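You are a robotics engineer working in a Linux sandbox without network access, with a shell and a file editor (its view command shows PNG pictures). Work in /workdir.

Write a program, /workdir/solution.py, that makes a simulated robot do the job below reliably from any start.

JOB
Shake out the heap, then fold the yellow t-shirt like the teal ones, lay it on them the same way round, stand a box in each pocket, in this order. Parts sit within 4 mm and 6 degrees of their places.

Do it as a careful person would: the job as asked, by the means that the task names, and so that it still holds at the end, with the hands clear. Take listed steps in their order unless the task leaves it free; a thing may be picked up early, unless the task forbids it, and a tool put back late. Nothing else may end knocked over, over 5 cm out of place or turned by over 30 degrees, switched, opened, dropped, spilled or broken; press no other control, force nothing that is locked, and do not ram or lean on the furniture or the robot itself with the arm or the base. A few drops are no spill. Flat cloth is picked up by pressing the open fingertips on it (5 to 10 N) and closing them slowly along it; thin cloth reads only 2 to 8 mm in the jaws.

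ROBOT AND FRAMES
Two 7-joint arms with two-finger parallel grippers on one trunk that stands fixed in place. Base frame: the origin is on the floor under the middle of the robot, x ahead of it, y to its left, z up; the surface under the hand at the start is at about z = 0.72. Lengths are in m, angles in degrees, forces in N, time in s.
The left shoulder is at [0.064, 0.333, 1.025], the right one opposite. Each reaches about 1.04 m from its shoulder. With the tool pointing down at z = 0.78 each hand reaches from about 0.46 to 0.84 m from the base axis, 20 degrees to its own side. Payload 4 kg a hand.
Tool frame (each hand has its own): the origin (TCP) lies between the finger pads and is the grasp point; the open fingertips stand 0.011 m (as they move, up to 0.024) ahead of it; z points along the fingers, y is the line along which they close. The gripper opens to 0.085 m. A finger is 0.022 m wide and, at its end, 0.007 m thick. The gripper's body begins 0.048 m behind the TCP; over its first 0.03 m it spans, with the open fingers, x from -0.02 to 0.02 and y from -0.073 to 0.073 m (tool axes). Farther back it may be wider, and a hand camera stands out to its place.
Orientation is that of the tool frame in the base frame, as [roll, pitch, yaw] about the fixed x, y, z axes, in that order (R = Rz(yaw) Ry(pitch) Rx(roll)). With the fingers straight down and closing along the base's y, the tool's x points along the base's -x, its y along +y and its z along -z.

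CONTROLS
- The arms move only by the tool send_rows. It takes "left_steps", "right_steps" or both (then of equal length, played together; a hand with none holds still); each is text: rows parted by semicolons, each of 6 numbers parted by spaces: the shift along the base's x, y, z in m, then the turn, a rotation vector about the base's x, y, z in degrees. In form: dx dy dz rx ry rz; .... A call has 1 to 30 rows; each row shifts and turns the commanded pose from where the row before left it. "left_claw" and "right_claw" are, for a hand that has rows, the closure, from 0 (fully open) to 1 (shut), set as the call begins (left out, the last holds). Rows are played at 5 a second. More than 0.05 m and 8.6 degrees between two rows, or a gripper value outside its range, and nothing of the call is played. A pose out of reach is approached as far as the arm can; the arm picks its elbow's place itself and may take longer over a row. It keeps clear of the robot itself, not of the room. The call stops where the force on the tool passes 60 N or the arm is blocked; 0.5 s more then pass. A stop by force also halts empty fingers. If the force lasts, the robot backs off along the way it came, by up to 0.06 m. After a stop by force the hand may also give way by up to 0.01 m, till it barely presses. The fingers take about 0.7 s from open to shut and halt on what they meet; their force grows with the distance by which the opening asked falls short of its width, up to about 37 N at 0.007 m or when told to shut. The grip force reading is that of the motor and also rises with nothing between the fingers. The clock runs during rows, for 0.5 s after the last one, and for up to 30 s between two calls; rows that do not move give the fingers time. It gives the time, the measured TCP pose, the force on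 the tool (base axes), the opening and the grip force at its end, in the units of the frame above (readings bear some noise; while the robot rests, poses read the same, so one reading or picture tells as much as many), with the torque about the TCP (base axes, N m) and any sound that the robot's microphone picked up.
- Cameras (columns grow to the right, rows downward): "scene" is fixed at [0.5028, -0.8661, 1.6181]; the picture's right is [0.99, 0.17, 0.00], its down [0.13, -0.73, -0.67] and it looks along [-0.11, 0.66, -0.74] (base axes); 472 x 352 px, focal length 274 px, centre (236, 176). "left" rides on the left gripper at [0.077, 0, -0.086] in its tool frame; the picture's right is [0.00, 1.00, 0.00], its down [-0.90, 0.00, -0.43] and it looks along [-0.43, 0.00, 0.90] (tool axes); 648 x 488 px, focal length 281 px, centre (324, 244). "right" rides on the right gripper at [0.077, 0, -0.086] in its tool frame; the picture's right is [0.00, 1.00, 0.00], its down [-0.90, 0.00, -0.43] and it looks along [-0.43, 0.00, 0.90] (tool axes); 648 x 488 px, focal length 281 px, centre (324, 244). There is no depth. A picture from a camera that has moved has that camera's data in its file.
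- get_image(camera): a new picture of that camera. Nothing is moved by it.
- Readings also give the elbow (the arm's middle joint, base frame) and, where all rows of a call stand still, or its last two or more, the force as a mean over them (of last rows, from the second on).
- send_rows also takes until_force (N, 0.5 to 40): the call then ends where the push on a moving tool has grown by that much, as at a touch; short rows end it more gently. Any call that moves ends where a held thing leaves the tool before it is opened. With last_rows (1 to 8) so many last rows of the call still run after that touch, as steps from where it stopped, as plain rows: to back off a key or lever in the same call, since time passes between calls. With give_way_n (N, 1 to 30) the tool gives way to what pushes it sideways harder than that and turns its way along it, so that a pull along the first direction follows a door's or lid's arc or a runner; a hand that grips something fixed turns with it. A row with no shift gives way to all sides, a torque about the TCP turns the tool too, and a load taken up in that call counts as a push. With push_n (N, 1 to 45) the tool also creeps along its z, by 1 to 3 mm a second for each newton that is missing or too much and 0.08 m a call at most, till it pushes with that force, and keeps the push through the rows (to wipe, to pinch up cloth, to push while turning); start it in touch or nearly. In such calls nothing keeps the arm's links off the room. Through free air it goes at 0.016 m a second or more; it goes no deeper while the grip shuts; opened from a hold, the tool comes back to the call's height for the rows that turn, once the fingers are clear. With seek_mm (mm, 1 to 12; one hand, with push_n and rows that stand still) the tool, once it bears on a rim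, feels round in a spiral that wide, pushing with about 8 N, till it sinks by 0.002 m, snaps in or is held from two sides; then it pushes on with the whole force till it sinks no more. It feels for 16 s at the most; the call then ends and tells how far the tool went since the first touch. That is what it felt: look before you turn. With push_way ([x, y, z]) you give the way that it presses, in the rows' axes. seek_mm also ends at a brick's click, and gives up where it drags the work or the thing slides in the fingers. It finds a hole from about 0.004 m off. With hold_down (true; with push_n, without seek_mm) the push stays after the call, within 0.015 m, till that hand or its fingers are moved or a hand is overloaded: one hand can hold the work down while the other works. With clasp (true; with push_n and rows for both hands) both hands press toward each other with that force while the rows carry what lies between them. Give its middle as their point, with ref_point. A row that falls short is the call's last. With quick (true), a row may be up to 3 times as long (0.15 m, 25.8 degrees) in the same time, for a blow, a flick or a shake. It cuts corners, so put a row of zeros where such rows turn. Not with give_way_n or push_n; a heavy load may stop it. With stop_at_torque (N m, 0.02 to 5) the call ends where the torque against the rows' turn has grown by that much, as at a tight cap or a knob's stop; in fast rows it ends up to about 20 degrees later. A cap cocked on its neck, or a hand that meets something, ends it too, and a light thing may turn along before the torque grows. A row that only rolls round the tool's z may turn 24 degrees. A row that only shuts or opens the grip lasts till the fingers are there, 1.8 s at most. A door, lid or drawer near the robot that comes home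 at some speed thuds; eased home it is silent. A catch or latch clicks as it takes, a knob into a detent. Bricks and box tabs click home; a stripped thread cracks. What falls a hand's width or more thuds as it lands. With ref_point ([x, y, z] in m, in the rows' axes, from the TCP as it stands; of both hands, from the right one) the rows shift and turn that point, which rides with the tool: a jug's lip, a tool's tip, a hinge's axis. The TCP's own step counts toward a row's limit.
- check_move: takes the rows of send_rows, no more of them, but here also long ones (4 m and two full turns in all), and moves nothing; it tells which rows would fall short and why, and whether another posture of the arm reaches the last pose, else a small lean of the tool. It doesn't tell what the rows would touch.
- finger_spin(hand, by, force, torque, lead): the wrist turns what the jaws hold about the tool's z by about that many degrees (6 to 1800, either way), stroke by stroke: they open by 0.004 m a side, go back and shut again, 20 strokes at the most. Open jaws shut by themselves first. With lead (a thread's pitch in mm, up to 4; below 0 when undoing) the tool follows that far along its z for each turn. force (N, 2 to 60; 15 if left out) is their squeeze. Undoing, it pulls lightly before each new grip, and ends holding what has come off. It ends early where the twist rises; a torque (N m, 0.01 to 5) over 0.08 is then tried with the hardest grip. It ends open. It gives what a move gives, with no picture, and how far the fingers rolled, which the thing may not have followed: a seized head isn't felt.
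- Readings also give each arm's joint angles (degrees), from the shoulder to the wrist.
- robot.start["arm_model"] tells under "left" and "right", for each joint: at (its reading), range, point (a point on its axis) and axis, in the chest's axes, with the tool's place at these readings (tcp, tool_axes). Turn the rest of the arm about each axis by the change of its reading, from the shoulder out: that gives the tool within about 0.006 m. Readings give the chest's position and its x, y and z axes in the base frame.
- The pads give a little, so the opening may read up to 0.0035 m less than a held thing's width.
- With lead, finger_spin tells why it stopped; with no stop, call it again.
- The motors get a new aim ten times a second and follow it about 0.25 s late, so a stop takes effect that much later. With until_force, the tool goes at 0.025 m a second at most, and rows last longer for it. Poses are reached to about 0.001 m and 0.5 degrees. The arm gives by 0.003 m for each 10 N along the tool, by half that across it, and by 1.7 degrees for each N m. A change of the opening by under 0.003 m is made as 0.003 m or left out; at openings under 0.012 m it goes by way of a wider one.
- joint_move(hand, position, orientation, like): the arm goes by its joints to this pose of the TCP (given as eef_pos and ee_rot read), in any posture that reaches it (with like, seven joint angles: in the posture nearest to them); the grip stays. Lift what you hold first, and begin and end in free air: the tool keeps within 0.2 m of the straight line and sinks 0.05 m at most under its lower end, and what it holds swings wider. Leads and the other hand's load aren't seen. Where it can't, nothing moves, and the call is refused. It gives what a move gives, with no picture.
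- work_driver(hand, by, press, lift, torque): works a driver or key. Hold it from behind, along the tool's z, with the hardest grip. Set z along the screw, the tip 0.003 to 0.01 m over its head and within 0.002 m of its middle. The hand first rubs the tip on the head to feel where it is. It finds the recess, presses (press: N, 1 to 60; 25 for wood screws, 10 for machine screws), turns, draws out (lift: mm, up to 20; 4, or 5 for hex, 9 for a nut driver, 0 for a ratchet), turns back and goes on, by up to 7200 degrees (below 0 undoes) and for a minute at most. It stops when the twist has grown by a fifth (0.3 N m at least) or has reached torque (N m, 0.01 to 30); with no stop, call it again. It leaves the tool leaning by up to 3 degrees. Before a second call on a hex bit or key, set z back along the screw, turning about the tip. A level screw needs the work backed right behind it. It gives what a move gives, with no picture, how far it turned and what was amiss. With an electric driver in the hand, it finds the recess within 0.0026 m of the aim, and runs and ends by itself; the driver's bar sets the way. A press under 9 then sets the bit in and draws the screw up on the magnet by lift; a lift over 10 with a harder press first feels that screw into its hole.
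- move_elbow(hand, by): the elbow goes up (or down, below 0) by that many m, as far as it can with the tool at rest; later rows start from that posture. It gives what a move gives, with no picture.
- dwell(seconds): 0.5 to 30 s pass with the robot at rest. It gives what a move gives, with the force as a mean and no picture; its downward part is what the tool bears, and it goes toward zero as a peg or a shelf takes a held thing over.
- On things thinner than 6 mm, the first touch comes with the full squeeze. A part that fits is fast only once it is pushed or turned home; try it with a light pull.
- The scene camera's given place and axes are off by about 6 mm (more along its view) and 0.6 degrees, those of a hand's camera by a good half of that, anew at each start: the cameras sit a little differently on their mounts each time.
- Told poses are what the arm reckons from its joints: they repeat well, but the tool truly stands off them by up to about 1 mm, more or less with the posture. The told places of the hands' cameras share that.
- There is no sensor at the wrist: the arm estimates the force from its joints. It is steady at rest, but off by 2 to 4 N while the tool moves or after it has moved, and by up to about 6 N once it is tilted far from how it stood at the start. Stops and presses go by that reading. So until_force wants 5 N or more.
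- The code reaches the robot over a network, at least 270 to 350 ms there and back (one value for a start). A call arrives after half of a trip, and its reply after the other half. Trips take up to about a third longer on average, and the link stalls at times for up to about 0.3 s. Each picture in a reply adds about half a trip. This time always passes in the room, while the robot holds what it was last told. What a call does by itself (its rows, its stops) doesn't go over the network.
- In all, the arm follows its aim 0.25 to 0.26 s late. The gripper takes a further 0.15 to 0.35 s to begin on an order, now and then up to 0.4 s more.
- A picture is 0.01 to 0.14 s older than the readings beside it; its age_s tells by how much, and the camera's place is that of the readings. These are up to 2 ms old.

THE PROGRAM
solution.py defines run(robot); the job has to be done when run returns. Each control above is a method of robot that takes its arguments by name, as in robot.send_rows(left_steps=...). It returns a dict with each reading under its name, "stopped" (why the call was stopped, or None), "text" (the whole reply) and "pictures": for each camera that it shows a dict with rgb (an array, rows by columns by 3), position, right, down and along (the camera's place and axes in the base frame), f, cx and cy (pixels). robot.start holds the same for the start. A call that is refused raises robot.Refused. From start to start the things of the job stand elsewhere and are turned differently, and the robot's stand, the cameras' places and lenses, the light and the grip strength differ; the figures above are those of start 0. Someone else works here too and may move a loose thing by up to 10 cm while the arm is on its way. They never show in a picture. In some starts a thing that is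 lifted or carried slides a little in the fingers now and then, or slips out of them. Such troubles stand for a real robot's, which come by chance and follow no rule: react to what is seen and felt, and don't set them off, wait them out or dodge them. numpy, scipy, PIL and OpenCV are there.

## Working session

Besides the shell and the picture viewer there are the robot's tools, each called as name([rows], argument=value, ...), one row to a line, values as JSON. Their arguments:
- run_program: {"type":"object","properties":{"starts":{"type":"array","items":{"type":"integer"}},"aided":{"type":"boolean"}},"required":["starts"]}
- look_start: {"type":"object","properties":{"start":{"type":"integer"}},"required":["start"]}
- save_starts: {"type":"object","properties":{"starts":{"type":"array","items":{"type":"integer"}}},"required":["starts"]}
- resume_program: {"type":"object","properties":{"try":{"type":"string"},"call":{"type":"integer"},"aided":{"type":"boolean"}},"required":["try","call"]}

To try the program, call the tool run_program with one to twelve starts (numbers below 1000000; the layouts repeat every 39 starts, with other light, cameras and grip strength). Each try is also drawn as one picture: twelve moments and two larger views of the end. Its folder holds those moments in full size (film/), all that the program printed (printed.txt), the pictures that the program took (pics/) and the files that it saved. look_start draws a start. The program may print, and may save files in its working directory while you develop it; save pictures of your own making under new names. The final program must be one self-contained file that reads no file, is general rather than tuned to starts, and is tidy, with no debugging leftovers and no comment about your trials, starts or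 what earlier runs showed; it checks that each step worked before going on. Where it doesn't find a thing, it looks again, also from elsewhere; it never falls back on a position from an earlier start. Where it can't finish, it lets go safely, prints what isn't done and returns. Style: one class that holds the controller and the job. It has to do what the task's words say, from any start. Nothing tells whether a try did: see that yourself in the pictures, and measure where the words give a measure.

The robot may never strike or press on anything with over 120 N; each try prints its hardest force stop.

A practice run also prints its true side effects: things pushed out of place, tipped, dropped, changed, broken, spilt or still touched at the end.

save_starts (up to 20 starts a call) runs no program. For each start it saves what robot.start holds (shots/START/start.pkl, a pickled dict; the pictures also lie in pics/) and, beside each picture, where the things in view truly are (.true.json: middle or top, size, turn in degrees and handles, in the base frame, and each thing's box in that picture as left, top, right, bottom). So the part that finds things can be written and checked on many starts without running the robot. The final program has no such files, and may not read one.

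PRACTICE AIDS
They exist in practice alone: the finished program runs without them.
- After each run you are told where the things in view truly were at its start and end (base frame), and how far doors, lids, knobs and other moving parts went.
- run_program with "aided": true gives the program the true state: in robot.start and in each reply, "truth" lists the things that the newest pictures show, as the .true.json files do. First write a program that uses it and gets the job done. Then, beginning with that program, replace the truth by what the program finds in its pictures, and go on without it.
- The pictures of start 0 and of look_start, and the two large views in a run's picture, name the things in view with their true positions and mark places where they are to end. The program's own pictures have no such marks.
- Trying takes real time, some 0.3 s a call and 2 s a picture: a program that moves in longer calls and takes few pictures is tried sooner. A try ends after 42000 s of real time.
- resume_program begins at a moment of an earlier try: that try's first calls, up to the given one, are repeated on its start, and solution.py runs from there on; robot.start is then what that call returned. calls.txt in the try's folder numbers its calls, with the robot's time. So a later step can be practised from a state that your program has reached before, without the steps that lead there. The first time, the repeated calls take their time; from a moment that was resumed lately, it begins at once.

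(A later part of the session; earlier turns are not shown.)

```bash
cd /workdir/dev; cat src/a_core.py
```

```text
"""Shake out and fold the yellow t-shirt, lay it on the teal pile, stand a box in each pocket."""
from itertools import product
from types import SimpleNamespace

import cv2
import numpy as np
from scipy import ndimage
from scipy.optimize import least_squares
from scipy.spatial.distance import cdist
from scipy.spatial.transform import Rotation

HANDS = ("left", "right")
SIDE = {"left": 1, "right": -1}
OTHER = {"left": "right", "right": "left"}
X, Y, Z = np.eye(3)
TABLE = 0.72

# The robot
SHOULDER = {h: np.array([0.062, 0.332 * SIDE[h], 1.025]) for h in HANDS}
UPPER_ARM, FOREARM, WRIST = 0.4208, 0.3143, 0.3095
ARM_ROOM = 0.145            # between the middle lines of the two arms
CAMERA = np.array([0.077, 0.0, -0.086])
MAX_OPENING = 0.085
TIP = 0.022                 # from the TCP to the ends of nearly shut fingers
FLICK = np.array([-0.04, 0, 0.08, 0, 0, 0])
MOUNT_SPREAD = np.array([0.004] * 3 + [0.005] * 3 + [0.015])
RIGHT_VIEWS = ((0.02, 0, 0.36, 180), (0.02, 0.12, 0.21, 255), (0.08, 0, 0.21, 180), (0.02, -0.1, 0.21, 105))
LEFT_VIEWS = ((0.1, 0.17, 0.46, 150), (0.1, 0.13, 0.23, 180), (0.02, 0.17, 0.22, 100))    # camera offsets and yaws
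CLEAR_ROWS = 285            # below this row a hand camera sees its own fingers

# The shirt
BODY_LENGTH = 0.426
NECK_LINE = np.array([(0, -0.011), (0.025, -0.009), (0.051, 0), (0.094, -0.024), (0.131, -0.04)])
FOLD_LINE = 0.093           # from the shirt's middle to where its sides are turned over
FOLDED = np.array([0.222, 0.184])    # length and width of a folded shirt
PILE_TOP = TABLE + 0.046

# The boxes (width, depth, height) and the block of pockets (across it, toward the pile)
BOX, BOX_ROUNDING = np.array([0.048, 0.034, 0.062]), 0.001
POCKET, BLOCK = np.array([0.0506, 0.0365, 0]), np.array([0.25, 0.12, 0])
POCKETS = np.array([(-0.08, 0, 0), (-0.04, 0.057, 0), (0, 0, 0), (0.04, 0.057, 0), (0.08, 0, 0)])
BLOCK_MIDDLE = np.array([0, 0.028, 0])
POCKET_DEPTH, POCKET_RIM = 0.022, TABLE + 0.026
SEATED_TOP = POCKET_RIM - POCKET_DEPTH + BOX[2]
HOVER = POCKET_DEPTH + 0.014        # how far over its place a box is lined up with it
CLEAR_HEIGHT = TABLE + 0.16         # of the TCP, over all that stands on the tray
SQUEEZE = 0.0045            # by this much the jaws are asked to close on a box, which is easily crushed


class Job:
    """The controller of both arms, the seeing, and the steps of the job."""

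    class Failed(Exception):
        """A step did not do what it should."""

    def __init__(self, robot):
        self.robot = robot
        self.now = dict(robot.start)
        self.pile = self.collar = self.block = self.first_block = None
        self.gripping = self.shaken = False
        self.chance = np.random.default_rng(0)
        self.mount = {h: np.zeros(7) for h in HANDS}

    # ------------------------------------------------------------------ geometry

    @staticmethod
    def way(azimuth):
        return np.array([np.cos(np.radians(azimuth)), np.sin(np.radians(azimuth)), 0.0])

    @staticmethod
    def azimuth(v):
        return np.degrees(np.arctan2(v[1], v[0]))

    @staticmethod
    def unit(v):
        return v / np.linalg.norm(v)

    @staticmethod
    def wrap(angle, period=360):
        return (angle + period / 2) % period - period / 2

    @staticmethod
    def at(point, z):
        return np.array([point[0], point[1], z])

    @staticmethod
    def raised(pose, height):
        return pose + np.r_[height * Z, 0, 0, 0]

    @staticmethod
    def slant(toward, angle):
        """The direction that leans from straight down toward a level direction."""
        return np.sin(np.radians(angle)) * toward - np.cos(np.radians(angle)) * Z

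    @staticmethod
    def frame(angles):
        """Tool axes for (yaw, tilt, lean). The jaws close along yaw + 90 degrees; tilt lifts
        that line out of the level, and lean swings the fingertips about it, toward yaw."""
        return Rotation.from_euler("ZXY", np.asarray(angles) * [1, 1, -1], degrees=True).as_matrix() * [-1, 1, -1]

    @staticmethod
    def as_pose(tcp, axes):
        """The TCP and the tool's axes as x, y, z, yaw, tilt, lean."""
        angles = np.arctan2([-axes[0, 1], axes[2, 1], -axes[2, 0]], [axes[1, 1], np.hypot(*axes[:2, 1]), -axes[2, 2]])
        return np.r_[tcp, np.degrees(angles)]

    @staticmethod
    def finger_drop(axes, opening):
        """How far the lowest corner of the fingertips lies under the TCP."""
        ahead = 0.0235 - 0.0125 * (opening / MAX_OPENING) ** 2.6
        return -axes[..., 2, 2] * ahead + abs(axes[..., 2, 0]) * 0.011 + abs(axes[..., 2, 1]) * (opening / 2 + 0.004)

    @staticmethod
    def limbs(hand, tcp, axes):
        """The elbow and the wrist as seen from the shoulder, with the elbow up."""
        wrist = tcp - WRIST * axes[..., 2] - SHOULDER[hand]
        distance = np.linalg.norm(wrist, axis=-1, keepdims=True)
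        out = wrist / distance
        up = Z - out * out[..., 2:]
        up /= np.linalg.norm(up, axis=-1, keepdims=True) + 1e-9
        span = np.clip(distance, 0.15, UPPER_ARM + FOREARM - 1e-4)
        foot = (UPPER_ARM ** 2 - FOREARM ** 2 + span ** 2) / (2 * span)
        return out * foot + up * np.sqrt(UPPER_ARM ** 2 - foot ** 2), wrist

    def posture(self, hand, tcp, axes):
        """Shoulder-to-wrist distance, wrist bend and wrist roll."""
        def in_tool(v):
            return np.moveaxis((v[..., None, :] @ axes)[..., 0, :], -1, 0)

        elbow, wrist = self.limbs(hand, tcp, axes)
        x, y, z = in_tool(wrist - elbow)
        bend = np.degrees(np.arctan2(np.hypot(x, y), z))
        roll = np.arctan2(-y, x) * (bend > 32)
        twist = np.arctan2(-in_tool(wrist * [1, 1, 0])[1], in_tool(np.cross(wrist, Z))[1])
        return np.linalg.norm(wrist, axis=-1), bend, np.degrees(np.where(abs(roll) > abs(twist), roll, twist))

    def rearing(self, hand, tcp, axes):
        """Zero unless the upper arm stands nearly upright, where the shoulder is apt to turn over."""
        elbow, wrist = self.limbs(hand, tcp, axes)
        ahead = (elbow * wrist)[..., :2].sum(-1) / np.linalg.norm(wrist[..., :2], axis=-1)
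        return 1000 * np.maximum(0.1 - ahead, 0)

    def crowding(self, hand, tcp, axes, rival):
        """Zero where the arm keeps clear of the other one, whose hand has the pose `rival`."""
        def arm(h, tcp, axes):
            elbow, wrist = self.limbs(h, tcp, axes)
            joints = [0.4 * elbow, elbow, wrist, wrist + 0.25 * axes[..., 2]]
            return SHOULDER[h] + np.concatenate([np.linspace(a, b, 5, False) for a, b in zip(joints, joints[1:])])

        own, other = arm(hand, tcp, axes), arm(OTHER[hand], rival[:3], self.frame(rival[3:]))
        apart = cdist(own.reshape(-1, 3), other).min(1).reshape(own.shape[:-1]).min(0)
        return 1000 * np.maximum(ARM_ROOM - apart, 0)

    def strain(self, hand, tcp, axes):
        """Zero where the arm reaches the pose with room to spare, clear of the table, of the
        robot's trunk and of the tall things that stand behind the tray and to its right."""
        distance, bend, roll = self.posture(hand, tcp, axes)
        camera, wrist = tcp + axes @ CAMERA, tcp - WRIST * axes[..., 2]
        excess = [1000 * (distance - 0.708), 1000 * (0.262 - distance), 3 * (bend - 108), abs(roll) - 160,
                  1000 * (TABLE + 0.052 - camera[..., 2]), 1000 * np.minimum(0.24 - wrist[..., 0], 1.2 - wrist[..., 2])]
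        if self.pile is not None:
            for point in (camera, wrist):
                excess.append(1000 * ((point - self.pile - [0.165, 0.3, 0.06]) * [1, -1, 1]).min(-1))
                excess.append(1000 * (self.pile[1] - 0.44 - point[..., 1]))
        return sum(np.maximum(e, 0) for e in excess)

    def fit(self, hand, place, wish, yaw, level=False, rival=None):
        """The pose with the fingertips at place that leans from the wished finger direction no more than
        the arm's reach demands, and its cost. With level, the jaws keep the wish's own tilt if they can."""
        tilt, lean = (g.ravel() for g in np.meshgrid(np.arange(-60, 61, 3.0), np.arange(-66, 67, 3.0)))
        angles = np.c_[np.full_like(tilt, yaw), tilt, lean]
        axes = self.frame(angles)
        tcp = place - TIP * axes[..., 2]
        tcp[:, 2] = place[2] + self.finger_drop(axes, 0)
        cost = np.degrees(np.arccos(np.clip(axes[..., 2] @ self.unit(wish), -1, 1))) + 100 * self.strain(hand, tcp, axes)
        if level:
            cost += 30 * abs(tilt - 3 * round(np.degrees(np.arcsin(self.unit(wish) @ self.way(yaw + 90))) / 3))
        if rival is not None:
            cost += 6 * self.crowding(hand, tcp, axes, rival)
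        k = np.argmin(cost)
        return np.r_[tcp[k], angles[k]], cost[k] + 0.05 * abs(self.posture(hand, tcp[k], axes[k])[2])

    def plan(self, hand, points, closing, slack=0, camera=None, flip=False, rivals=None):
        """Poses that take the fingertips through points of (place, wished finger direction[, turn]).
        The jaws close along the azimuth `closing`, give or take `slack`; `camera` is its better side.
        Where the cloth is flipped, jaws that begin askew end askew the other way.
        Rivals are the other hand's poses at the same moments."""
        options = []
        for offset in np.arange(-slack, slack + 1, 15.0):
            for yaw in (closing + offset - 90, closing + offset + 90):
                yaws = np.linspace(yaw, yaw - 2 * offset * flip, len(points))
                poses, costs = zip(*(self.fit(hand, place, wish, yaws[i] + sum(turn), i == 0, rivals and rivals[i])
                                     for i, (place, wish, *turn) in enumerate(points)))
                wrong_side = camera is not None and self.way(yaw) @ camera > 0
                between = np.linspace(poses[:-1] or poses, poses[1:] or poses, 6)
                strain = self.strain(hand, between[..., :3], self.frame(between[..., 3:].reshape(-1, 3)).reshape(6, -1, 3, 3))
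                options.append((np.mean(costs) + 2 * strain.max() + 0.5 * abs(offset) + 300 * wrong_side, list(poses)))
        return min(options, key=lambda option: option[0])[1]

    def view_pose(self, hand, target, distance, slope=12):
        """The pose from which the hand's camera sees the target in the clear part of its picture."""
        options = []
        for more in range(-24, 40, 3):
            heading = self.azimuth(target - SHOULDER[hand]) * np.clip(more / 9, 0, 1)
            angles = np.array([heading + 180, 0, -(slope + more + 10)])
            axes = self.frame(angles)
            tcp = target - distance * self.slant(self.way(heading), slope + more) - axes @ CAMERA
            cost = 100 * self.strain(hand, tcp, axes) + self.rearing(hand, tcp, axes) + abs(more)
            options.append((cost, np.r_[tcp, angles]))
        return min(options, key=lambda option: option[0])[1]

    # ------------------------------------------------------------------ moving

    def pose(self, hand):
        """The hand's pose as x, y, z, yaw, tilt, lean."""
        axes = Rotation.from_euler("xyz", self.now[hand + "_ee_rot"], degrees=True).as_matrix()
        return self.as_pose(self.now[hand + "_eef_pos"], axes)

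    def shifted(self, hand, shift):
        return self.pose(hand) + np.r_[shift, 0, 0, 0]

    def eased(self, hand, shift, pose=None):
        """A pose, or the hand's own, shifted and leaning a little where the arm would otherwise run out of reach."""
        pose = (self.pose(hand) if pose is None else pose) + np.r_[shift, 0, 0, 0]
        axes = self.frame(pose[3:])
        if self.strain(hand, pose[:3], axes) < 8:
            return pose
        place = self.at(pose[:3] + TIP * axes[:, 2], pose[2] - self.finger_drop(axes, 0))
        return self.fit(hand, place, axes[:, 2], pose[3])[0]

    def fingertips(self, hand):
        pose = self.pose(hand)
        return pose[:3] + TIP * self.frame(pose[3:])[:, 2]

    def gap(self, hand):
        return self.now[hand + "_finger_gap"]

    def unwound(self, hand, pose):
        """The same pose with its yaw within the wrist's one turn."""
        pose = np.array(pose, float)
        wrist = pose[:3] - WRIST * self.frame(pose[3:])[:, 2]
        neutral = 180 + np.clip(self.azimuth(wrist - SHOULDER[hand]), -100, 100)
        pose[3] = neutral + self.wrap(pose[3] - neutral)
        return pose

    def send(self, rows, openings=None, **options):
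        """Plays rows of any number. Returns why they were stopped, or None."""
        claws = {h + "_claw": float(np.clip(1 - w / MAX_OPENING, 0, 1)) for h, w in (openings or {}).items()}
        for first in range(0, len(next(iter(rows.values()))), 30):
            steps = {h + "_steps": ";".join(" ".join(f"{v:.5f}" for v in row) for row in r[first:first + 30])
                     for h, r in rows.items()}
            self.now.update(self.robot.send_rows(**steps, **claws, **options))
            if self.now["stopped"]:
                break
        return self.now["stopped"]

    def move(self, ways, openings=None, step=0.045, rest=0, **options):
        """Takes the hands through their lists of poses together, in straight lines."""
        tracks = {h: [self.unwound(h, self.pose(h))] for h in ways}
        for goals in zip(*ways.values()):
            legs = {h: (tracks[h][-1], self.unwound(h, goal)) for h, goal in zip(ways, goals)}
            count = int(max(max(np.linalg.norm((b - a)[:3]) / step, self.turn_bound(b - a) / 8.2)
                            for a, b in legs.values())) + 1
            for h, (a, b) in legs.items():
                tracks[h] += [a + (b - a) * (i + 1) / count for i in range(count)]
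        rows = {}
        for h, track in tracks.items():
            track = np.array(track + track[-1:] * rest)
            turned = Rotation.from_matrix(self.frame(track[:, 3:]))
            rows[h] = np.c_[np.diff(track[:, :3], axis=0), (turned[1:] * turned[:-1].inv()).as_rotvec(degrees=True)]
        return self.send(rows, openings, **options)

    @staticmethod
    def turn_bound(change):
        """No turn that changes yaw, tilt and lean by this much is larger."""
        yaw, tilt, lean = abs(change[3:])
        return np.hypot(tilt, yaw + lean)

    def go(self, ways, openings=None, **options):
        """A move that has to get through. Cloth that comes away from open fingers does not end it."""
        stopped = self.move(ways, openings, **options)
        if stopped and "left the tool" in stopped and not (self.gripping or any(self.holds(h) for h in ways)):
            stopped = self.move({h: way[-1:] for h, way in ways.items()}, openings, **options)
        if stopped:
            raise self.Failed(f"a move was stopped: {stopped}")

    def jaws(self, openings, rows=1):
        self.send({h: np.zeros((rows, 6)) for h in openings}, openings)

    def swing_to(self, hand, pose):
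        """Goes to a pose by the joints, ending with the elbow up and the wrist unwound."""
        axes = self.frame(pose[3:])
        _, bend, roll = self.posture(hand, pose[:3], axes)
        heading = self.azimuth(pose[:3] - WRIST * axes[:, 2] - SHOULDER[hand])
        like = [-SIDE[hand] * heading, 35, 0, 80, 0, bend, SIDE[hand] * roll]
        try:
            self.now.update(self.robot.joint_move(
                hand=hand, position=pose[:3].tolist(), like=[float(v) for v in like],
                orientation=Rotation.from_matrix(axes).as_euler("xyz", degrees=True).tolist()))
        except self.robot.Refused:
            self.go({hand: [pose]})

    def stand(self, poses):
        """Takes empty hands to poses in free air, and puts right a wrist or an elbow that has turned over."""
        self.move({h: [pose] for h, pose in poses.items()}, dict.fromkeys(poses, MAX_OPENING))
        for h, pose in poses.items():
            joints = self.wrap(np.array(self.now[h + "_joint angles"]))
            if max(abs(joints[[2, 4]])) > 60 or joints[5] < 0 or np.linalg.norm((self.pose(h) - pose)[:3]) > 0.02:
                print("reset", h, joints.round())
                self.swing_to(h, pose)

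    # ------------------------------------------------------------------ seeing

    def picture(self, camera):
        """A new picture, with its colours measured against the pale table."""
        picture = SimpleNamespace(**self.robot.get_image(camera=camera)["pictures"][camera])
        return self.remounted(self.balanced(picture), self.mount[camera])

    @staticmethod
    def balanced(picture):
        for name in ("position", "right", "down", "along"):
            setattr(picture, name, np.array(getattr(picture, name), float))
        colour = cv2.GaussianBlur(np.asarray(picture.rgb, np.float32), (0, 0), 0.7) + 4
        sample = colour[:CLEAR_ROWS:4, ::4].reshape(-1, 3)
        pale = (sample.max(1) < 1.35 * sample.min(1)) & (sample.mean(1) >= np.percentile(sample.mean(1), 60))
        picture.colour = colour / np.median(sample[pale] if pale.any() else sample, axis=0)
        red, green, blue = cv2.split(picture.colour)
        redness = np.maximum(red - green - 0.5 * abs(green - blue), 0)
        orange = ndimage.binary_fill_holes(redness > 0.1)
        inner = ndimage.binary_erosion(orange, iterations=2)
        border = ndimage.distance_transform_edt(inner, return_distances=False, return_indices=True)
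        picture.unprinted = np.where(inner, ndimage.maximum_filter(redness, 3)[tuple(border)], redness)
        picture.brightness, picture.redness, picture.orange = green, redness, np.float32(orange)
        picture.glare = np.float32((green > 1.12) | (colour[..., 0] > 252))
        return picture

    @staticmethod
    def remounted(picture, change):
        """The picture with its camera shifted (m) and turned (rad) in its own axes, and its lens rescaled."""
        axes = np.c_[picture.right, picture.down, picture.along]
        moved = SimpleNamespace(**vars(picture))
        moved.position = picture.position + axes @ change[:3]
        moved.right, moved.down, moved.along = (axes @ Rotation.from_rotvec(change[3:6]).as_matrix()).T
        moved.f = picture.f * (1 + change[6])
        return moved

    @staticmethod
    def project(picture, points):
        """Columns and rows at which points appear."""
        ray = points - picture.position
        depth = np.maximum(ray @ picture.along, 1e-3)
        return np.stack([ray @ picture.right / depth * picture.f + picture.cx - 0.5,
                         ray @ picture.down / depth * picture.f + picture.cy - 0.5], -1)

    def sample(self, picture, points):
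        """The colours at a grid of points; black outside the picture."""
        pixels = self.project(picture, points).astype(np.float32)
        return cv2.remap(picture.colour, pixels[..., 0], pixels[..., 1], cv2.INTER_LINEAR)

    def top_view(self, picture, centre, half, cell=0.002):
        """The picture as seen from straight above, on the level of centre: (points, colours)."""
        ticks = np.arange(-half, half, cell)
        points = centre + ticks[:, None, None] * X + ticks[None, :, None] * Y
        return points, self.sample(picture, points)

    @staticmethod
    def is_yellow(c):
        return (c[..., 2] < 0.62 * c[..., 1]) & (c[..., 0] > 1.03 * c[..., 1]) & (c[..., 0] < 1.45 * c[..., 1])

    @staticmethod
    def is_teal(c):
        return (c[..., 0] < 0.62 * c[..., 1]) & (abs(c[..., 2] - 1.05 * c[..., 1]) < 0.13 * c[..., 1])

    def patch(self, picture, test, centre, half=0.5, least=0.008):
        """The largest patch of a colour on the level of centre, or None."""
        cell = 0.002
        points, colour = self.top_view(picture, centre, half, cell)
        mask = ndimage.binary_opening(ndimage.binary_closing(test(colour), iterations=2), iterations=1)
        labels, count = ndimage.label(ndimage.binary_fill_holes(mask))
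        if count == 0:
            return None
        mask = labels == 1 + np.argmax(np.bincount(labels.ravel())[1:])
        if mask.sum() * cell ** 2 < least:
            return None
        rim = cv2.findContours(mask.astype(np.uint8), cv2.RETR_EXTERNAL, cv2.CHAIN_APPROX_NONE)[0][0][:, 0]
        outline = self.resampled(points[rim[:, 1], rim[:, 0]], cell)
        pixels = self.project(picture, outline)
        whole = pixels.min() > 5 and pixels[:, 0].max() < 2 * picture.cx - 5 and pixels[:, 1].max() < CLEAR_ROWS + 5
        return SimpleNamespace(points=points[mask], colour=colour[mask], outline=outline, whole=whole,
                               centre=points[mask].mean(0), area=mask.sum() * cell ** 2)

    @staticmethod
    def resampled(outline, spacing):
        """A closed outline, smoothed, anticlockwise, with evenly spaced points."""
        outline = ndimage.gaussian_filter1d(outline, 1.0, axis=0, mode="wrap")
        if np.cross(outline, np.roll(outline, -1, axis=0))[:, 2].sum() < 0:
            outline = outline[::-1]
        closed = np.vstack([outline, outline[:1]])
        run = np.r_[0, np.cumsum(np.linalg.norm(np.diff(closed, axis=0), axis=1))]
        ticks = np.arange(0, run[-1], spacing)
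        return np.stack([np.interp(ticks, run, closed[:, k]) for k in range(3)], -1)

    @staticmethod
    def corners(patch, arm=0.024, bluntest=140):
        """The outline's outward corners: where, how sharp, and which way is inward."""
        outline, k = patch.outline, int(arm / 0.002)
        back, ahead = np.roll(outline, k, axis=0) - outline, np.roll(outline, -k, axis=0) - outline
        angle = np.degrees(np.arctan2(np.cross(ahead, back)[:, 2], (ahead * back).sum(1))) % 360
        peaks = (angle <= ndimage.minimum_filter1d(angle, 2 * k + 1, mode="wrap")) & (angle < bluntest)
        inward = (back + ahead) / (np.linalg.norm(back + ahead, axis=1, keepdims=True) + 1e-9)
        return [SimpleNamespace(index=i, place=outline[i], angle=angle[i], inward=inward[i])
                for i in np.flatnonzero(peaks)]

    def find_hem(self, shirt):
        """The shirt's frame from its hem, a straight edge between two straight sides, or None."""
        outline, hems = np.vstack([shirt.outline] * 3), []
        for a, b, side in product(*[self.corners(shirt, arm=0.04, bluntest=135)] * 2, (90, 45)):
            i = a.index + len(shirt.outline)
            j = i + (b.index - a.index) % len(shirt.outline)
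            if not 0.22 < np.linalg.norm(b.place - a.place) < 0.345 or j - i > 190:
                continue
            edges = [self.fit_line(e) for e in (outline[i - side:i - 15], outline[i + 20:j - 20], outline[j + 15:j + side])]
            first, hem, second = edges
            if max(abs(first.way @ hem.way), abs(second.way @ hem.way)) > 0.45 or first.way @ second.way > -0.88:
                continue
            ends = [self.crossing(first, hem), self.crossing(second, hem)]
            rough = max(e.rough for e in edges)
            if rough < 0.008 and 0.265 < np.linalg.norm(ends[1] - ends[0]) < 0.35:
                up = self.unit(second.way - first.way)
                hems.append(SimpleNamespace(
                    ends=ends, origin=np.mean(ends, axis=0), up=up, across=np.cross(Z, up), skew=abs(up @ hem.way),
                    missing=max(np.linalg.norm(outline - end, axis=1).min() for end in ends), doubt=rough - 0.0002 * side))
        return min(hems, key=lambda hem: hem.doubt, default=None)

    def find_neck(self, shirt):
        """The shirt's frame from its neckline, a hollow between two sloping shoulders, or None."""
        tips, count = self.corners(shirt, arm=0.016, bluntest=155), len(shirt.outline)
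        necks = []
        for a, b in zip(tips, tips[1:] + tips[:1]):
            run = (b.index - a.index) % count
            if not 0.082 < np.linalg.norm(b.place - a.place) < 0.118 or run > 64:
                continue
            across = self.unit(b.place - a.place)
            neck = SimpleNamespace(origin=(a.place + b.place) / 2, across=across, up=np.cross(across, Z),
                                   line=shirt.outline[(a.index + np.arange(-70, run + 71)) % count])
            u, v = self.local(neck.line[50:-50], neck)
            misfit = v - np.interp(abs(u), *NECK_LINE.T)
            neck.rough = np.std(misfit - np.polyfit(u, misfit, 1)[0] * u)
            if neck.rough < 0.006 and v[len(v) // 2] < -0.004 and abs(self.local(shirt.centre, neck)[0]) < 0.05:
                necks.append(neck)
        return min(necks, key=lambda n: n.rough, default=None)

    @staticmethod
    def fit_line(points):
        middle = points.mean(0)
        way = np.linalg.svd(points - middle, full_matrices=False)[2][0]
        way = way * np.sign(way @ (points[-1] - points[0]))
        return SimpleNamespace(middle=middle, way=way, rough=abs((points - middle) @ np.cross(Z, way)).max())

    @staticmethod
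    def crossing(a, b):
        normal = np.cross(Z, b.way)
        return a.middle + a.way * ((b.middle - a.middle) @ normal) / (a.way @ normal)

    @staticmethod
    def local(points, frame):
        """Points as (across, up) in the shirt's frame."""
        return (points - frame.origin) @ frame.across, (points - frame.origin) @ frame.up

    def body_cover(self, shirt, hem):
        """The share of a flat shirt's body that the patch covers, on its poorer side."""
        u, v = self.local(shirt.points, hem)
        inside = (abs(u) < 0.15) & (v > 0.01) & (v < np.minimum(0.41, 0.44 - 0.4 * abs(u)))
        whole = 0.075 * 0.40 + 0.075 * 0.385
        return min((inside & (u * side > 0)).sum() for side in (1, -1)) * 0.002 ** 2 / whole

    def print_share(self, shirt, frame, low, high):
        """The share of a band down the shirt's middle that is printed rather than plain."""
        u, v = self.local(shirt.points, frame)
        band = shirt.colour[(abs(u) < 0.06) & (v > low) & (v < high)]
        if len(band) == 0:
            return 0.0
        blueness = band[:, 2] / band[:, 1]
        return float(np.mean(blueness > np.median(blueness) + 0.1))
```

```bash
cd /workdir/dev; cat src/b_cloth.py
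```

```text
    # ------------------------------------------------------------------ looking about

    def look(self, target, offset, yaw=180, hand="right"):
        """A picture of the target by a hand's camera, from about that offset and at about that yaw.
        No two looks are from quite the same place, so that glare never hides a thing for long."""
        offset = offset + np.r_[self.chance.uniform(-0.02, 0.02, 2), 0]
        grids = np.meshgrid(np.arange(30, 331, 15.0), np.arange(-45, 46, 5.0), np.arange(-60, 46, 5.0), [0, 0.04, 0.08, 0.14])
        *angles, drawn = (g.ravel() for g in grids)
        angles = np.transpose(angles)
        axes = self.frame(angles)
        camera = target + offset + drawn[:, None] * self.unit(self.at(SHOULDER[hand] + 0.45 * X - target, 0) + 1e-6)
        ray = ((target - camera)[:, None] @ axes)[:, 0]
        down, across = np.degrees(np.arctan2(ray[:, :2], ray[:, 2:])).T
        tcp = camera - axes @ CAMERA
        cost = (10 * self.strain(hand, tcp, axes) + abs(down + 8) + 0.4 * abs(across) + 300 * drawn
                + 0.15 * abs(angles[:, 0] - yaw) + 0.2 * np.hypot(angles[:, 1], angles[:, 2])
                + 0.3 * self.rearing(hand, tcp, axes) + self.crowding(hand, tcp, axes, self.pose(OTHER[hand])))
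        self.stand({hand: np.c_[tcp, angles][np.argmin(cost)]})
        return self.picture(hand)

    def find_pile(self, near, distance):
        """Finds the teal pile's middle, and the way that its collars point, away from the print."""
        for shift in (0 * X, 0.12 * X, -0.1 * X, 0.22 * Y, -0.22 * Y):
            self.stand({"right": self.view_pose("right", near + shift, distance, 6)})
            pile = self.patch(self.picture("right"), self.is_teal, self.at(near, PILE_TOP - 0.008), half=0.7, least=0.02)
            if pile and pile.whole:
                badge = pile.points[pile.colour[:, 0] > pile.colour[:, 1]]
                pile = self.rectangle(pile, pile.centre - badge.mean(0) if len(badge) > 30 else X)
                self.pile, self.collar = self.at(pile.origin, PILE_TOP), pile.up
                self.note(f"pile {self.pile.round(3)} {self.azimuth(pile.up):.1f} {pile.length:.3f} {pile.width:.3f}")
                return
        raise self.Failed("the teal pile is not to be seen")

    def survey(self):
        """Finds the pile, and from it the clear table on its left where the shirt is worked."""
        ahead = np.array([0.54, SHOULDER["right"][1], TABLE])
        self.swing_to("left", self.view_pose("left", ahead * [1, -1, 1], 0.6))
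        self.swing_to("right", self.view_pose("right", ahead, 0.6, 6))
        self.find_pile(ahead, 0.6)
        front = self.pile[0] - 0.255
        self.near = float(np.clip(0.31, front + 0.005, front + 0.04))
        self.area = np.array([self.near + 0.22, np.clip(0.2, self.pile[1] + 0.41, self.pile[1] + 0.45), TABLE])

    def parked(self, hand):
        if hand == "right":
            return self.view_pose(hand, self.pile, 0.42, 6)
        place = np.array([0.42, self.area[1] + 0.42, 1.05])
        return self.plan(hand, [(place, -Z)], self.azimuth(place - SHOULDER[hand]) + 90)[0]

    def make_way(self):
        """Takes the right arm to where the left one can reach over the tray."""
        self.stand({"right": self.view_pose("right", self.pile - [0.06, 0.32, 0], 0.42, 6)})

    def see_shirt(self, level=0.003, near=None):
        """The shirt from above, with its edges taken to lie at that level over the table.
        Looks where it should be, then round about, and centres it."""
        spots = [self.area + shift for shift in (0 * X, 0.15 * X + 0.25 * Y, -0.1 * X + 0.25 * Y, -0.45 * Y)]
        if near is not None:
            spots.insert(0, self.at(near, TABLE))
        for _ in range(8):
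            spot = spots.pop(0)
            hand = "left" if spot[1] > self.pile[1] + 0.2 else "right"
            self.stand({hand: self.view_pose(hand, spot, 0.58), OTHER[hand]: self.parked(OTHER[hand])})
            shirt = self.patch(self.picture(hand), self.is_yellow, spot + level * Z, half=0.7)
            if shirt and shirt.whole and np.linalg.norm(shirt.centre - spot) < 0.16:
                return shirt
            if shirt:
                spots.insert(0, self.at(shirt.centre, TABLE))
            if not spots:
                break
        raise self.Failed("the yellow shirt is not to be seen")

    # ------------------------------------------------------------------ handling cloth

    def pinch(self, plans, inward, opening=0.035, level=TABLE):
        """Presses the open fingertips on the cloth at each plan's first pose and shuts them.
        Over the tray, where the cloth may lie at any height, the hand feels its way down."""
        hands = list(plans)
        for attempt in range(3):
            poses, openings = {}, dict.fromkeys(hands, opening)
            for h in hands:
                poses[h] = plans[h][0] + np.r_[0.006 * attempt * inward[h], 0, 0, 0]
                poses[h][2] = level + 0.0015 - 0.0008 * attempt + self.finger_drop(self.frame(poses[h][3:]), opening)
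            if attempt:
                self.jaws(openings)
            if min(abs(pose[1] - self.pile[1]) for pose in poses.values()) < 0.14:
                self.go({h: [self.raised(poses[h], 0.11)] for h in hands}, openings)
                self.move({h: [poses[h]] for h in hands}, step=0.005, until_force=7)
            else:
                above = {h: np.clip((self.pose(h) - poses[h])[2], 0.02, 0.08) for h in hands}
                self.go({h: [self.raised(poses[h], z) for z in (above[h], 0.01, 0.003, 0)] for h in hands}, openings)
            self.note("press")
            self.jaws(dict.fromkeys(hands, 0))
            self.move({h: [self.shifted(h, 0.012 * Z)] for h in hands}, rest=1)
            self.note("pinched")
            hands = [h for h in hands if not self.holds(h)]
            if not hands:
                return
        raise self.Failed("the fingers did not catch the cloth")

    def holds(self, hand):
        return 0.0011 < self.gap(hand) < 0.028

    def carry(self, ways, **options):
        self.go(ways, **options)
        if not all(self.holds(h) for h in ways):
            raise self.Failed("the cloth slipped from the fingers")

    def release(self, strokes, rise=0.004, clear=0.12):
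        """Opens, strokes each edge down the given way, and rises."""
        self.jaws(dict.fromkeys(strokes, 0.03))
        self.go({h: [self.eased(h, stroke + z * Z) for z in (rise, clear / 2, clear)] for h, stroke in strokes.items()},
                step=0.03)

    def shake(self, hands):
        """Flicks what hangs from the hands up and down, and lets it come to rest."""
        rows = np.outer([1, 0, -1, 0] * 2 + [0] * 3, FLICK)
        if self.send(dict.fromkeys(hands, rows), quick=True) or not all(self.holds(h) for h in hands):
            raise self.Failed("the cloth slipped from the fingers")

    def stretch(self):
        """Draws the hands apart till the cloth between them is taut."""
        self.move({h: [self.shifted(h, 0.03 * SIDE[h] * Y)] for h in HANDS}, step=0.005, until_force=5)
        self.note("stretch")
        self.carry({h: [self.shifted(h, -0.003 * SIDE[h] * Y)] for h in HANDS})

    def hang_and_drag(self, tip):
        """Lifts the shirt by one tip with the left hand, shakes it, and draws it out leftward along the table."""
        grasp = self.at(tip.place + 0.022 * tip.inward, TABLE)
        line = [(-0.23, 1.23), (-0.20, 1.15), (0.15, 0.80), (0.225, TABLE + 0.015)]
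        points = [(grasp, -Z), (self.at(0.75 * grasp + 0.25 * self.area, 1.05), -Z), (self.at(self.area - 0.04 * X, 1.33), -Z)]
        points += [(self.at(self.area + y * Y, z), -Z) for y, z in line]
        plan = self.plan("left", points, self.azimuth(tip.inward) + 90, slack=45)
        if grasp[1] < self.pile[1] + 0.2:
            self.make_way()
        self.pinch({"left": plan}, {"left": tip.inward})
        self.carry({"left": [plan[1], plan[2] - FLICK]})
        self.shake(["left"])
        self.shaken = True
        self.carry({"left": plan[3:]}, step=0.04)
        self.release({"left": 0.01 * Y})

    def hang(self, grasps, height):
        """Lifts the shirt by two (place, inward) grasps at the table's near side, stretches it and shakes it."""
        grasps = dict(zip(HANDS, sorted(grasps, key=lambda grasp: -grasp[0][1])))
        left, right = (grasps[h][0] for h in HANDS)
        span = np.linalg.norm(left - right) - 0.01
        turn = np.clip(90 - self.azimuth(left - right), -60, 60)
        line = [((left + right)[0] / 4 + self.near / 2, 0.65 * height), (self.near - 0.02 + FLICK[0], height + FLICK[2])]
        plans = {}
        for h in HANDS:
            points = [(np.array([x, self.area[1] + SIDE[h] * span / 2, TABLE + z]), -Z, turn) for x, z in line]
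            plans[h] = self.plan(h, [(self.at(grasps[h][0], TABLE), -Z)] + points, -turn, slack=30, camera=SIDE[h] * Y)
        self.pinch(plans, {h: grasps[h][1] for h in HANDS})
        self.carry({h: [plans[h][1], plans[h][2] - FLICK] for h in HANDS})
        self.stretch()
        self.shake(HANDS)
        self.note("hanging")

    def lay(self, line, step=0.04):
        """Takes both hands along a line of (x from the near side, height over the table)."""
        self.carry({h: [self.fit(h, np.array([self.near + x, self.fingertips(h)[1], TABLE + z]), -Z, self.pose(h)[3])[0]
                        for x, z in line] for h in HANDS}, step=step)

    # ------------------------------------------------------------------ shaking out

    def best_tip(self, shirt, hem, face_up):
        """The tip to lift the shirt by: the wearer's left sleeve if that can be told. Else, of the first heap,
        a far corner that sticks out, and later a near one, which has hung lowest and so is a single layer."""
        def merit(tip):
            beyond_reach = 0.01 * max(self.fit("left", self.at(tip.place, TABLE), -Z, 180)[1] - 45, 0)
            if hem:
                return tip.place @ (0.4 * hem.up + (-hem.across if face_up else hem.across)) - beyond_reach
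            sharp = 0.0004 * (80 - max(tip.angle, 80))
            if self.shaken:
                return sharp - tip.place[0] + self.chance.uniform(0, 0.05) - beyond_reach
            return sharp + np.linalg.norm(tip.place - shirt.centre) + 0.12 * tip.place[0]

        return max(self.tips(shirt), key=merit)

    def tips(self, shirt):
        sharp = self.corners(shirt)
        return sharp if len(sharp) > 1 else self.corners(shirt, bluntest=179)

    def lay_by_ends(self, shirt, way):
        """Hangs the shirt by its outermost tip one way and by the tip opposite that, which should be the
        sleeves, and lays it down away from the robot. The hands back up as they land, so that the collar,
        which hangs over, comes to lie outward."""
        tips = self.tips(shirt)
        first = max(tips, key=lambda t: t.place @ way)
        second = max(tips, key=lambda t: np.linalg.norm(t.place - first.place) - 0.27 * way[1] * t.place[0])
        self.hang([(t.place + 0.02 * t.inward, t.inward) for t in (first, second)], 0.40)
        self.lay([(-0.06, 0.33), (0.17, 0.11), (0.24, 0.09)])
        self.lay([(0.24, 0.085), (0.235, 0.06), (0.205, 0.012), (0.25, 0.012)], step=0.025)
        self.release(dict.fromkeys(HANDS, 0 * X))

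    def lay_by_hem(self, hem):
        """Hangs the shirt by the hem's corners, so that any tuck falls out, and lays it down toward the robot."""
        inward = [self.unit(self.unit(hem.origin - end) + hem.up) for end in hem.ends]
        self.hang([(end + 0.026 * way, way) for end, way in zip(hem.ends, inward)], 0.47)
        self.lay([(0.37, 0.47), (0.4, 0.42), (0.1, 0.06), (0.035, 0.012)])
        self.release(dict.fromkeys(HANDS, -0.025 * X))

    def draw_by_shoulders(self, shirt, neck):
        """Draws the shoulders away from the hem, low over the table, till no pleat is left."""
        body = shirt.points[shirt.points[:, 0] < shirt.points[:, 0].min() + 0.15]
        x = max(body[:, 0].min(), self.near - 0.01) + BODY_LENGTH - 0.031
        plans, inward = {}, {}
        for h, i in zip(HANDS, (len(neck.line) - 33, 32)):
            inward[h] = np.cross(Z, self.unit(neck.line[i + 8] - neck.line[i - 8]))
            grasp = self.at(neck.line[i] + 0.016 * inward[h], TABLE)
            goal = np.array([x, body[:, 1].mean() + 0.113 * SIDE[h], TABLE])
            points = [(grasp, -Z), (0.7 * grasp + 0.3 * goal + 0.035 * Z, -Z), (0.1 * grasp + 0.9 * goal + 0.025 * Z, -Z),
                      (goal + 0.012 * Z, self.slant(-X, 15))]
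            plans[h] = self.plan(h, points, 0, slack=30, camera=SIDE[h] * Y)
        self.pinch(plans, inward)
        self.carry({h: plans[h][1:] for h in HANDS}, step=0.025)
        self.note("drawn")
        self.release(dict.fromkeys(HANDS, 0.025 * X))

    def flat_frame(self, shirt, hem, neck):
        """The shirt's frame if its body lies open and square from the hem to the collar, else None."""
        up = self.unit(neck.origin - hem.origin) if neck else hem.up
        frame = SimpleNamespace(origin=hem.origin, up=up, across=np.cross(Z, up))
        lack = max(BODY_LENGTH + np.interp(abs(u), *NECK_LINE.T) - self.end(shirt, frame, 1, u, 0.005)
                   for u in np.linspace(-0.12, 0.12, 9))
        self.note(f"flat lack={lack:.3f} bent={up @ hem.across:.3f}")
        square = hem.missing < 0.02 and hem.skew < 0.1 and abs(up @ hem.across) < 0.07
        return frame if square and lack < 0.018 and self.body_cover(shirt, hem) > 0.94 else None

    def shake_out(self):
        """Works the shirt till it lies flat on its face, collar away. Returns it, and its frame."""
        done = ["", ""]
        for _ in range(self.v.get("turns", 24)):
            shirt = self.see_shirt()
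            hem = self.find_hem(shirt)
            neck = self.find_neck(shirt) if hem else None
            is_open = hem and self.body_cover(shirt, hem) > 0.88
            face_up = is_open and self.print_share(shirt, hem, 0.15, 0.35) > 0.02
            promising = self.shaken and hem and hem.up[0] > 0.8 and not face_up
            self.note(f"state {done[2:]} area={shirt.area:.3f} up={face_up} " + (f"neck={neck.rough:.4f} " if neck else "") + (f"miss={hem.missing:.3f} skew={hem.skew:.2f} cover={self.body_cover(shirt, hem):.3f} reach={self.local(shirt.outline, hem)[0].min():.3f} {self.local(shirt.outline, hem)[0].max():.3f}" if hem else ""))
            try:
                if promising and is_open and (frame := self.flat_frame(shirt, hem, neck)):
                    return shirt, frame
                if promising and neck and done[-1] == "ends" and self.v["shoulders"]:
                    done.append("shoulders")
                    self.draw_by_shoulders(shirt, neck)
                elif promising and done[-2:] != ["hem", "hem"]:
                    done.append("hem")
                    self.lay_by_hem(hem)
                elif done[-1] == "drag" or done[-2:] == ["drag", "ends"] and not hem and shirt.area > 0.06:
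< truncated lines 253-259 >
...e)
                self.let_go()
                done.append("failed")
        raise self.Failed("the shirt would not lie flat")

    def let_go(self):
        """Lowers whatever cloth is still held onto the clear table, opens and rises."""
        holding = [h for h in HANDS if self.holds(h)]
        empty = [h for h in HANDS if h not in holding]
        if empty:
            self.move({h: [self.eased(h, 0.05 * Z), self.parked(h)] for h in empty})
        if holding:
            middle = np.mean([self.fingertips(h) for h in holding], axis=0)
            if middle[2] > TABLE + 0.08:
                shift = self.at(self.area - middle, 0)
                self.move({h: [self.eased(h, shift), self.eased(h, shift + (TABLE + 0.08 - middle[2]) * Z)]
                           for h in holding})
            self.jaws(dict.fromkeys(holding, 0.04))
            self.move({h: [self.eased(h, 0.12 * Z)] for h in holding})

    # ------------------------------------------------------------------ folding

    def arc(self, grasp, landing, height, lean, side_lean=0 * X):
        """Fingertip points that turn a flap over from grasp to landing."""
        back = self.unit(self.at(grasp - landing, 0))
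        points = []
        for share in np.linspace(0, 1, 9):
            place = grasp + (landing - grasp) * (1 - np.cos(np.pi * share)) / 2 + height * np.sin(np.pi * share) * Z
            points.append((place, self.unit(self.slant(back, lean * share) + side_lean)))
        return points

    def edge(self, shirt, frame, side, v, band=0.012):
        """How far the outline reaches to one side at the height v."""
        us, vs = self.local(shirt.outline, frame)
        there = abs(vs - v) < band
        if not there.any():
            raise self.Failed("the shirt is not where it was")
        return (side * us[there]).max()

    def end(self, shirt, frame, sign, u, band=0.012):
        """The height v to which the outline reaches toward the collar (sign 1) or the other way (-1), at u."""
        return sign * self.edge(shirt, SimpleNamespace(origin=frame.origin, up=frame.across, across=frame.up), sign, u, band)

    def middle(self, shirt, frame, v):
        return (self.edge(shirt, frame, 1, v) - self.edge(shirt, frame, -1, v)) / 2

    def profile(self, shirt, frame):
        us, vs = self.local(shirt.outline, frame)
        ticks = np.arange(vs.min() + 0.02, vs.max() - 0.01, 0.045)
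        self.note(f"v {vs.min():.3f} {vs.max():.3f} u+ {[int(1000 * self.edge(shirt, frame, 1, v)) for v in ticks]} u- {[int(1000 * self.edge(shirt, frame, -1, v)) for v in ticks]}")

    def fold_side(self, shirt, frame, side):
        """Turns one side over by its hem corner and its sleeve. Returns the shirt as it then lies, and its
        frame taken anew from the crease."""
        outward = side * frame.across
        us, vs = self.local(shirt.outline, frame)
        sleeve = min(vs[np.argmax(side * us + 0.35 * vs - 9 * (vs < 0.22))] - 0.008, 0.35)
        arcs = []
        for v, line, lands in ((sleeve, FOLD_LINE + 0.002, 0.018 - 0.002 * side), (0.028, FOLD_LINE + 0.007, 0.012)):
            u = self.edge(shirt, frame, side, v, 0.004) - 0.014
            base = self.at(frame.origin + v * frame.up, TABLE)
            arcs.append(self.arc(base + u * outward, base + (2 * line - u + 0.012) * outward + lands * Z,
                                 0.75 * (u - line), 45))
        far, near = HANDS[::side]
        plans = {}
        for h, points in ((far, arcs[0]), (near, arcs[1])) * 2:
            plans[h] = self.plan(h, points, self.azimuth(outward), 60, camera=X, flip=True, rivals=plans.get(OTHER[h]))
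        self.go({far: [self.eased(far, 0.2 * Z, plans[far][0])] * 2,
                 near: [self.eased(near, shift, plans[near][0]) for shift in (0.07 * Z - 0.16 * outward, 0.02 * Z)]})
        self.pinch(plans, dict.fromkeys(HANDS, -outward))
        self.carry({h: plan[1:] for h, plan in plans.items()})
        self.release(dict.fromkeys(HANDS, -0.025 * outward), clear=0.05)
        if low := self.v["sweep"]:
            sweep = [(FOLD_LINE - 0.018, 0.06), (FOLD_LINE - 0.02, low), (0.02, low + 0.002 - 0.002 * side),
                     (-0.07, low + 0.003 - 0.003 * side), (-0.08, 0.06)]
            base, yaw = self.at(frame.origin + 0.29 * frame.up, TABLE), self.pose(far)[3]
            self.go({far: [self.fit(far, base + u * outward + z * Z, -Z, yaw, rival=self.pose(near))[0] for u, z in sweep]},
                    {far: 0}, step=0.025)
        self.go({far: [self.eased(far, 0.2 * (Z + side * Y))]})
        shirt = self.see_shirt(0.008, frame.origin + 0.21 * frame.up)
        self.profile(shirt, frame)
        crease = self.fit_line(np.array([frame.origin + v * frame.up + self.edge(shirt, frame, side, v) * outward
                                         for v in np.arange(0.03, 0.38, 0.03)]))
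        if crease.rough > 0.012 or abs((crease.middle - frame.origin) @ outward - FOLD_LINE) > 0.035:
            raise self.Failed("the side did not fold straight")
        across = np.cross(Z, crease.way)
        frame = SimpleNamespace(origin=crease.middle - side * FOLD_LINE * across, up=crease.way, across=across)
        frame.origin += self.end(shirt, frame, -1, 0, 0.03) * frame.up
        return shirt, frame

    def fold_half(self, shirt, frame):
        """Turns the collar end over till it lies just beyond the hem. Returns how far the hem, which is
        then hidden, lies from the crease, and the folded shirt's frame."""
        opening, inset, low, stroke, rise, apart = 0.035, 0.014, 0.018, 0.045, 0.003, 0.066
        beyond, height, smooth = self.v["half"]
        plans = {}
        for h in HANDS:
            u, hem_u = (self.middle(shirt, frame, v) + out * SIDE[h] for v, out in ((0.34, apart), (0.04, apart + 0.003)))
            grasp = frame.origin + u * frame.across + (self.end(shirt, frame, 1, u, 0.003) - inset) * frame.up
            landing = frame.origin + hem_u * frame.across + (inset + opening / 2 - beyond) * frame.up
            points = self.arc(self.at(grasp, TABLE), self.at(landing, TABLE + low), height, 20, -0.12 * SIDE[h] * Y)
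            plans[h] = self.plan(h, points, self.azimuth(frame.up), slack=45, camera=SIDE[h] * Y, flip=True)
        self.pinch(plans, dict.fromkeys(HANDS, -frame.up), opening, level=TABLE + 0.001)
        self.carry({h: plan[1:] for h, plan in plans.items()})
        self.note("half")
        self.release(dict.fromkeys(HANDS, -stroke * frame.up), rise=rise)
        shirt = self.see_shirt(0.013, frame.origin + 0.11 * frame.up)
        self.profile(shirt, frame)
        if smooth:
            self.smooth_collar(frame.origin + self.middle(shirt, frame, 0.06) * frame.across, -frame.up, smooth)
            shirt = self.see_shirt(0.013, shirt.centre)
        return self.end(shirt, frame, 1, 0, 0.06), self.packet(shirt, -frame.up)

    def smooth_collar(self, edge, outward, height):
        """Strokes a collar that has curled back out over the edge of the folded shirt."""
        hand = "left" if edge[1] > 0 else "right"
        line = ((-0.06, 0.08), (-0.06, 0.012), (-0.03, 0.003), (0.035, 0), (0.045, 0.08))
        points = [(self.at(edge + x * outward, TABLE + height + z), -Z) for x, z in line]
        self.stand({OTHER[hand]: self.parked(OTHER[hand])})
        self.go({hand: self.plan(hand, points, self.azimuth(outward) + 90)}, {hand: 0.06}, step=0.025)

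    def rectangle(self, patch, up):
        """The smallest rectangle round a patch, as a frame at its middle that points about the way of up."""
        middle, sizes, angle = cv2.minAreaRect(patch.outline[:, :2].astype(np.float32))
        quarters = round((self.azimuth(up) - angle) / 90)
        up = self.way(angle + 90 * quarters)
        return SimpleNamespace(origin=self.at(middle, patch.centre[2]), up=up, across=np.cross(Z, up),
                               length=sizes[quarters % 2], width=sizes[1 - quarters % 2], filled=patch.area / np.prod(sizes))

    def packet(self, shirt, up):
        """The frame of the folded shirt, which has to be square and of the pile's size, with its print on top."""
        packet = self.rectangle(shirt, up)
        self.note(f"packet {packet.origin.round(3)} {self.azimuth(packet.up):.0f} L={packet.length:.3f} W={packet.width:.3f} filled={packet.filled:.2f} print={self.print_share(shirt, packet, -0.1, 0):.3f}")
        if (abs(packet.length - FOLDED[0]) > self.v.get("tol", 0.02) or abs(packet.width - FOLDED[1]) > self.v.get("tol", 0.02) or packet.filled < 0.86
                or self.print_share(shirt, packet, -0.1, 0) < 0.02):
            raise self.Failed("the shirt is not folded neatly")
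        return packet

    # ------------------------------------------------------------------ laying the shirt on the pile

    def turn_round(self, packet):
        """Presses the open fingertips on the folded shirt and turns it on the table till it lies as the
        teal ones do, where both hands reach it well."""
        turn = self.wrap(self.azimuth(self.collar) - self.azimuth(packet.up))
        start = self.at(packet.origin, TABLE)
        end = np.array([self.near + 0.13, np.clip(0, self.pile[1] + 0.33, self.area[1]), TABLE])
        hand = "left" if start[1] > 0 else "right"
        options = []
        for way in (turn, turn - 360 * np.sign(turn)):
            for yaw in range(0, 360, 15):
                poses = [np.r_[start + (end - start) * share, yaw + way * share, 0, 0] for share in np.linspace(0, 1, 7)]
                poses = np.array([self.unwound(hand, pose) for pose in poses])
                roll = self.posture(hand, poses[:, :3], self.frame(poses[:, 3:]))[2]
                options.append((abs(way) + abs(roll).max() + 999 * (abs(np.diff(poses[:, 3])).max() > 90), poses))
        poses = min(options, key=lambda option: option[0])[1]
        poses[:, 2] += self.finger_drop(self.frame(poses[0, 3:]), MAX_OPENING) + 0.005
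        self.stand({OTHER[hand]: self.parked(OTHER[hand]), hand: self.raised(poses[0], 0.1)})
        self.go({hand: [self.raised(poses[0], 0.025), poses[0]]}, step=0.02)
        self.note(f"spin {self.now[hand + '_wrist_force']}")
        self.go({hand: poses[1:]})
        self.go({hand: [self.eased(hand, 0.12 * Z)]})
        return self.see_shirt(0.013, end)

    def lay_on_pile(self, shirt, hem):
        """Lifts the folded shirt by both shoulders, all layers together, and lays it out over the pile
        from its crease. The hands back up as they land, so that the collar is not tucked under."""
        packet = self.packet(shirt, self.collar)
        self.find_pile(self.pile, 0.42)
        opening, inset, over = 0.05, -0.002, 0.01
        low, lean, extra, back, spread = self.v["lay"]
        turn = self.wrap(self.azimuth(self.collar) - self.azimuth(packet.up))
        if abs(turn) > 30:
            raise self.Failed("the shirt did not turn round")
        crease = self.end(shirt, packet, -1, 0, 0.06)
        middle = self.middle(shirt, packet, 0.04)
        plans = {}
        for h in HANDS:
            u, splay = 0.064 * SIDE[h], -0.12 * SIDE[h] * Y
            v = min(self.end(shirt, packet, 1, middle + u, 0.006), crease + hem + over) - inset - opening / 2
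            hang = v - opening / 2 - crease
            grasp = self.at(packet.origin + (middle + u) * packet.across + v * packet.up, TABLE)
            foot = self.pile - packet.length / 2 * self.collar + u * np.cross(Z, self.collar)
            points = [(grasp, splay - Z), (grasp - 0.3 * hang * packet.up + 0.6 * hang * Z, splay - Z),
                      (self.at(grasp - 0.6 * hang * packet.up, PILE_TOP + hang + 0.06), splay - Z)]
            end = hang + extra
            for x, z, share in ((0, hang + 0.06, 0), (0, hang + 0.012, 0), (0.5 * hang, 0.78 * hang, 0.5),
                                (end - 0.012, 0.052, 1), (end - 0.012 - 0.2 * back, 0.028, 1),
                                (end - 0.006 - back, low, 1), (end, low, 1)):
                points.append((foot + x * self.collar + z * Z, splay + self.slant(self.collar, lean * share), turn))
            plans[h] = self.plan(h, points, self.azimuth(packet.up), slack=30, camera=SIDE[h] * Y)
        self.pinch(plans, dict.fromkeys(HANDS, -packet.up), opening=opening, level=TABLE + 0.002)
        self.carry({h: plans[h][1:4] for h in HANDS}, step=0.035, rest=4)
        self.carry({h: plans[h][4:7] for h in HANDS}, step=0.025)
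        self.carry({h: plans[h][7:] for h in HANDS}, step=0.015)
        self.note("laid")
        self.peek()
        if spread:
            self.go({h: [self.shifted(h, spread * self.collar + 0.002 * Z)] for h in HANDS}, dict.fromkeys(HANDS, 0.056), step=0.008, rest=2)
            self.note("spread")
            self.peek()
            self.go({h: [self.eased(h, z * Z) for z in (0.05, 0.12)] for h in HANDS}, step=0.03)
        else:
            self.release(dict.fromkeys(HANDS, 0.025 * self.collar), rise=0.012)

    def lies_on_pile(self, tolerance):
        """Whether the shirt lies folded on the pile, edge over edge."""
        self.stand({"left": self.parked("left"), "right": self.parked("right")})
        shirt = self.patch(self.picture("right"), self.is_yellow, self.pile + 0.013 * Z, half=0.4)
        if shirt is None:
            return False
        us, vs = self.local(shirt.outline, SimpleNamespace(origin=self.pile, up=self.collar, across=np.cross(Z, self.collar)))
        off = np.array([vs.max(), -vs.min(), us.max(), -us.min()]) - np.repeat(FOLDED, 2) / 2
        packet = self.rectangle(shirt, self.collar)
        self.note(f"on pile {(off * 1e3).round()} turn {self.azimuth(packet.up):.0f} L={packet.length:.3f} W={packet.width:.3f} filled={packet.filled:.2f}")
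        self.show()
        return (abs(off).max() < tolerance and abs([packet.length, packet.width] - FOLDED).max() < tolerance + 0.003
                and packet.filled > 0.85 and packet.up @ self.collar > np.cos(np.radians(300 * tolerance)))

    def fold_and_lay(self):
        """Shakes the shirt out, folds it and lays it on the pile. Begins again if that comes out untidy."""
        for _ in range(self.v.get("rounds", 5)):
            shirt, frame = self.shake_out()
            try:
                self.profile(shirt, frame)
                for side in (1, -1):
                    shirt, frame = self.fold_side(shirt, frame, side)
                hem, packet = self.fold_half(shirt, frame)
                self.lay_on_pile(self.turn_round(packet), hem)
                if self.lies_on_pile(0.018):
                    return
                print("the shirt does not lie neatly on the pile")
            except self.Failed as trouble:
                print(trouble)
                self.let_go()
        raise self.Failed("the shirt could not be folded and laid neatly")

    def show(self):
        self.go({"left": [self.fit("left", self.pile + [0, 0.24, 0.06], self.slant(-Y, 63), 90)[0]]})
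        self.picture("left")
        self.go({"left": [self.parked("left")]})
```

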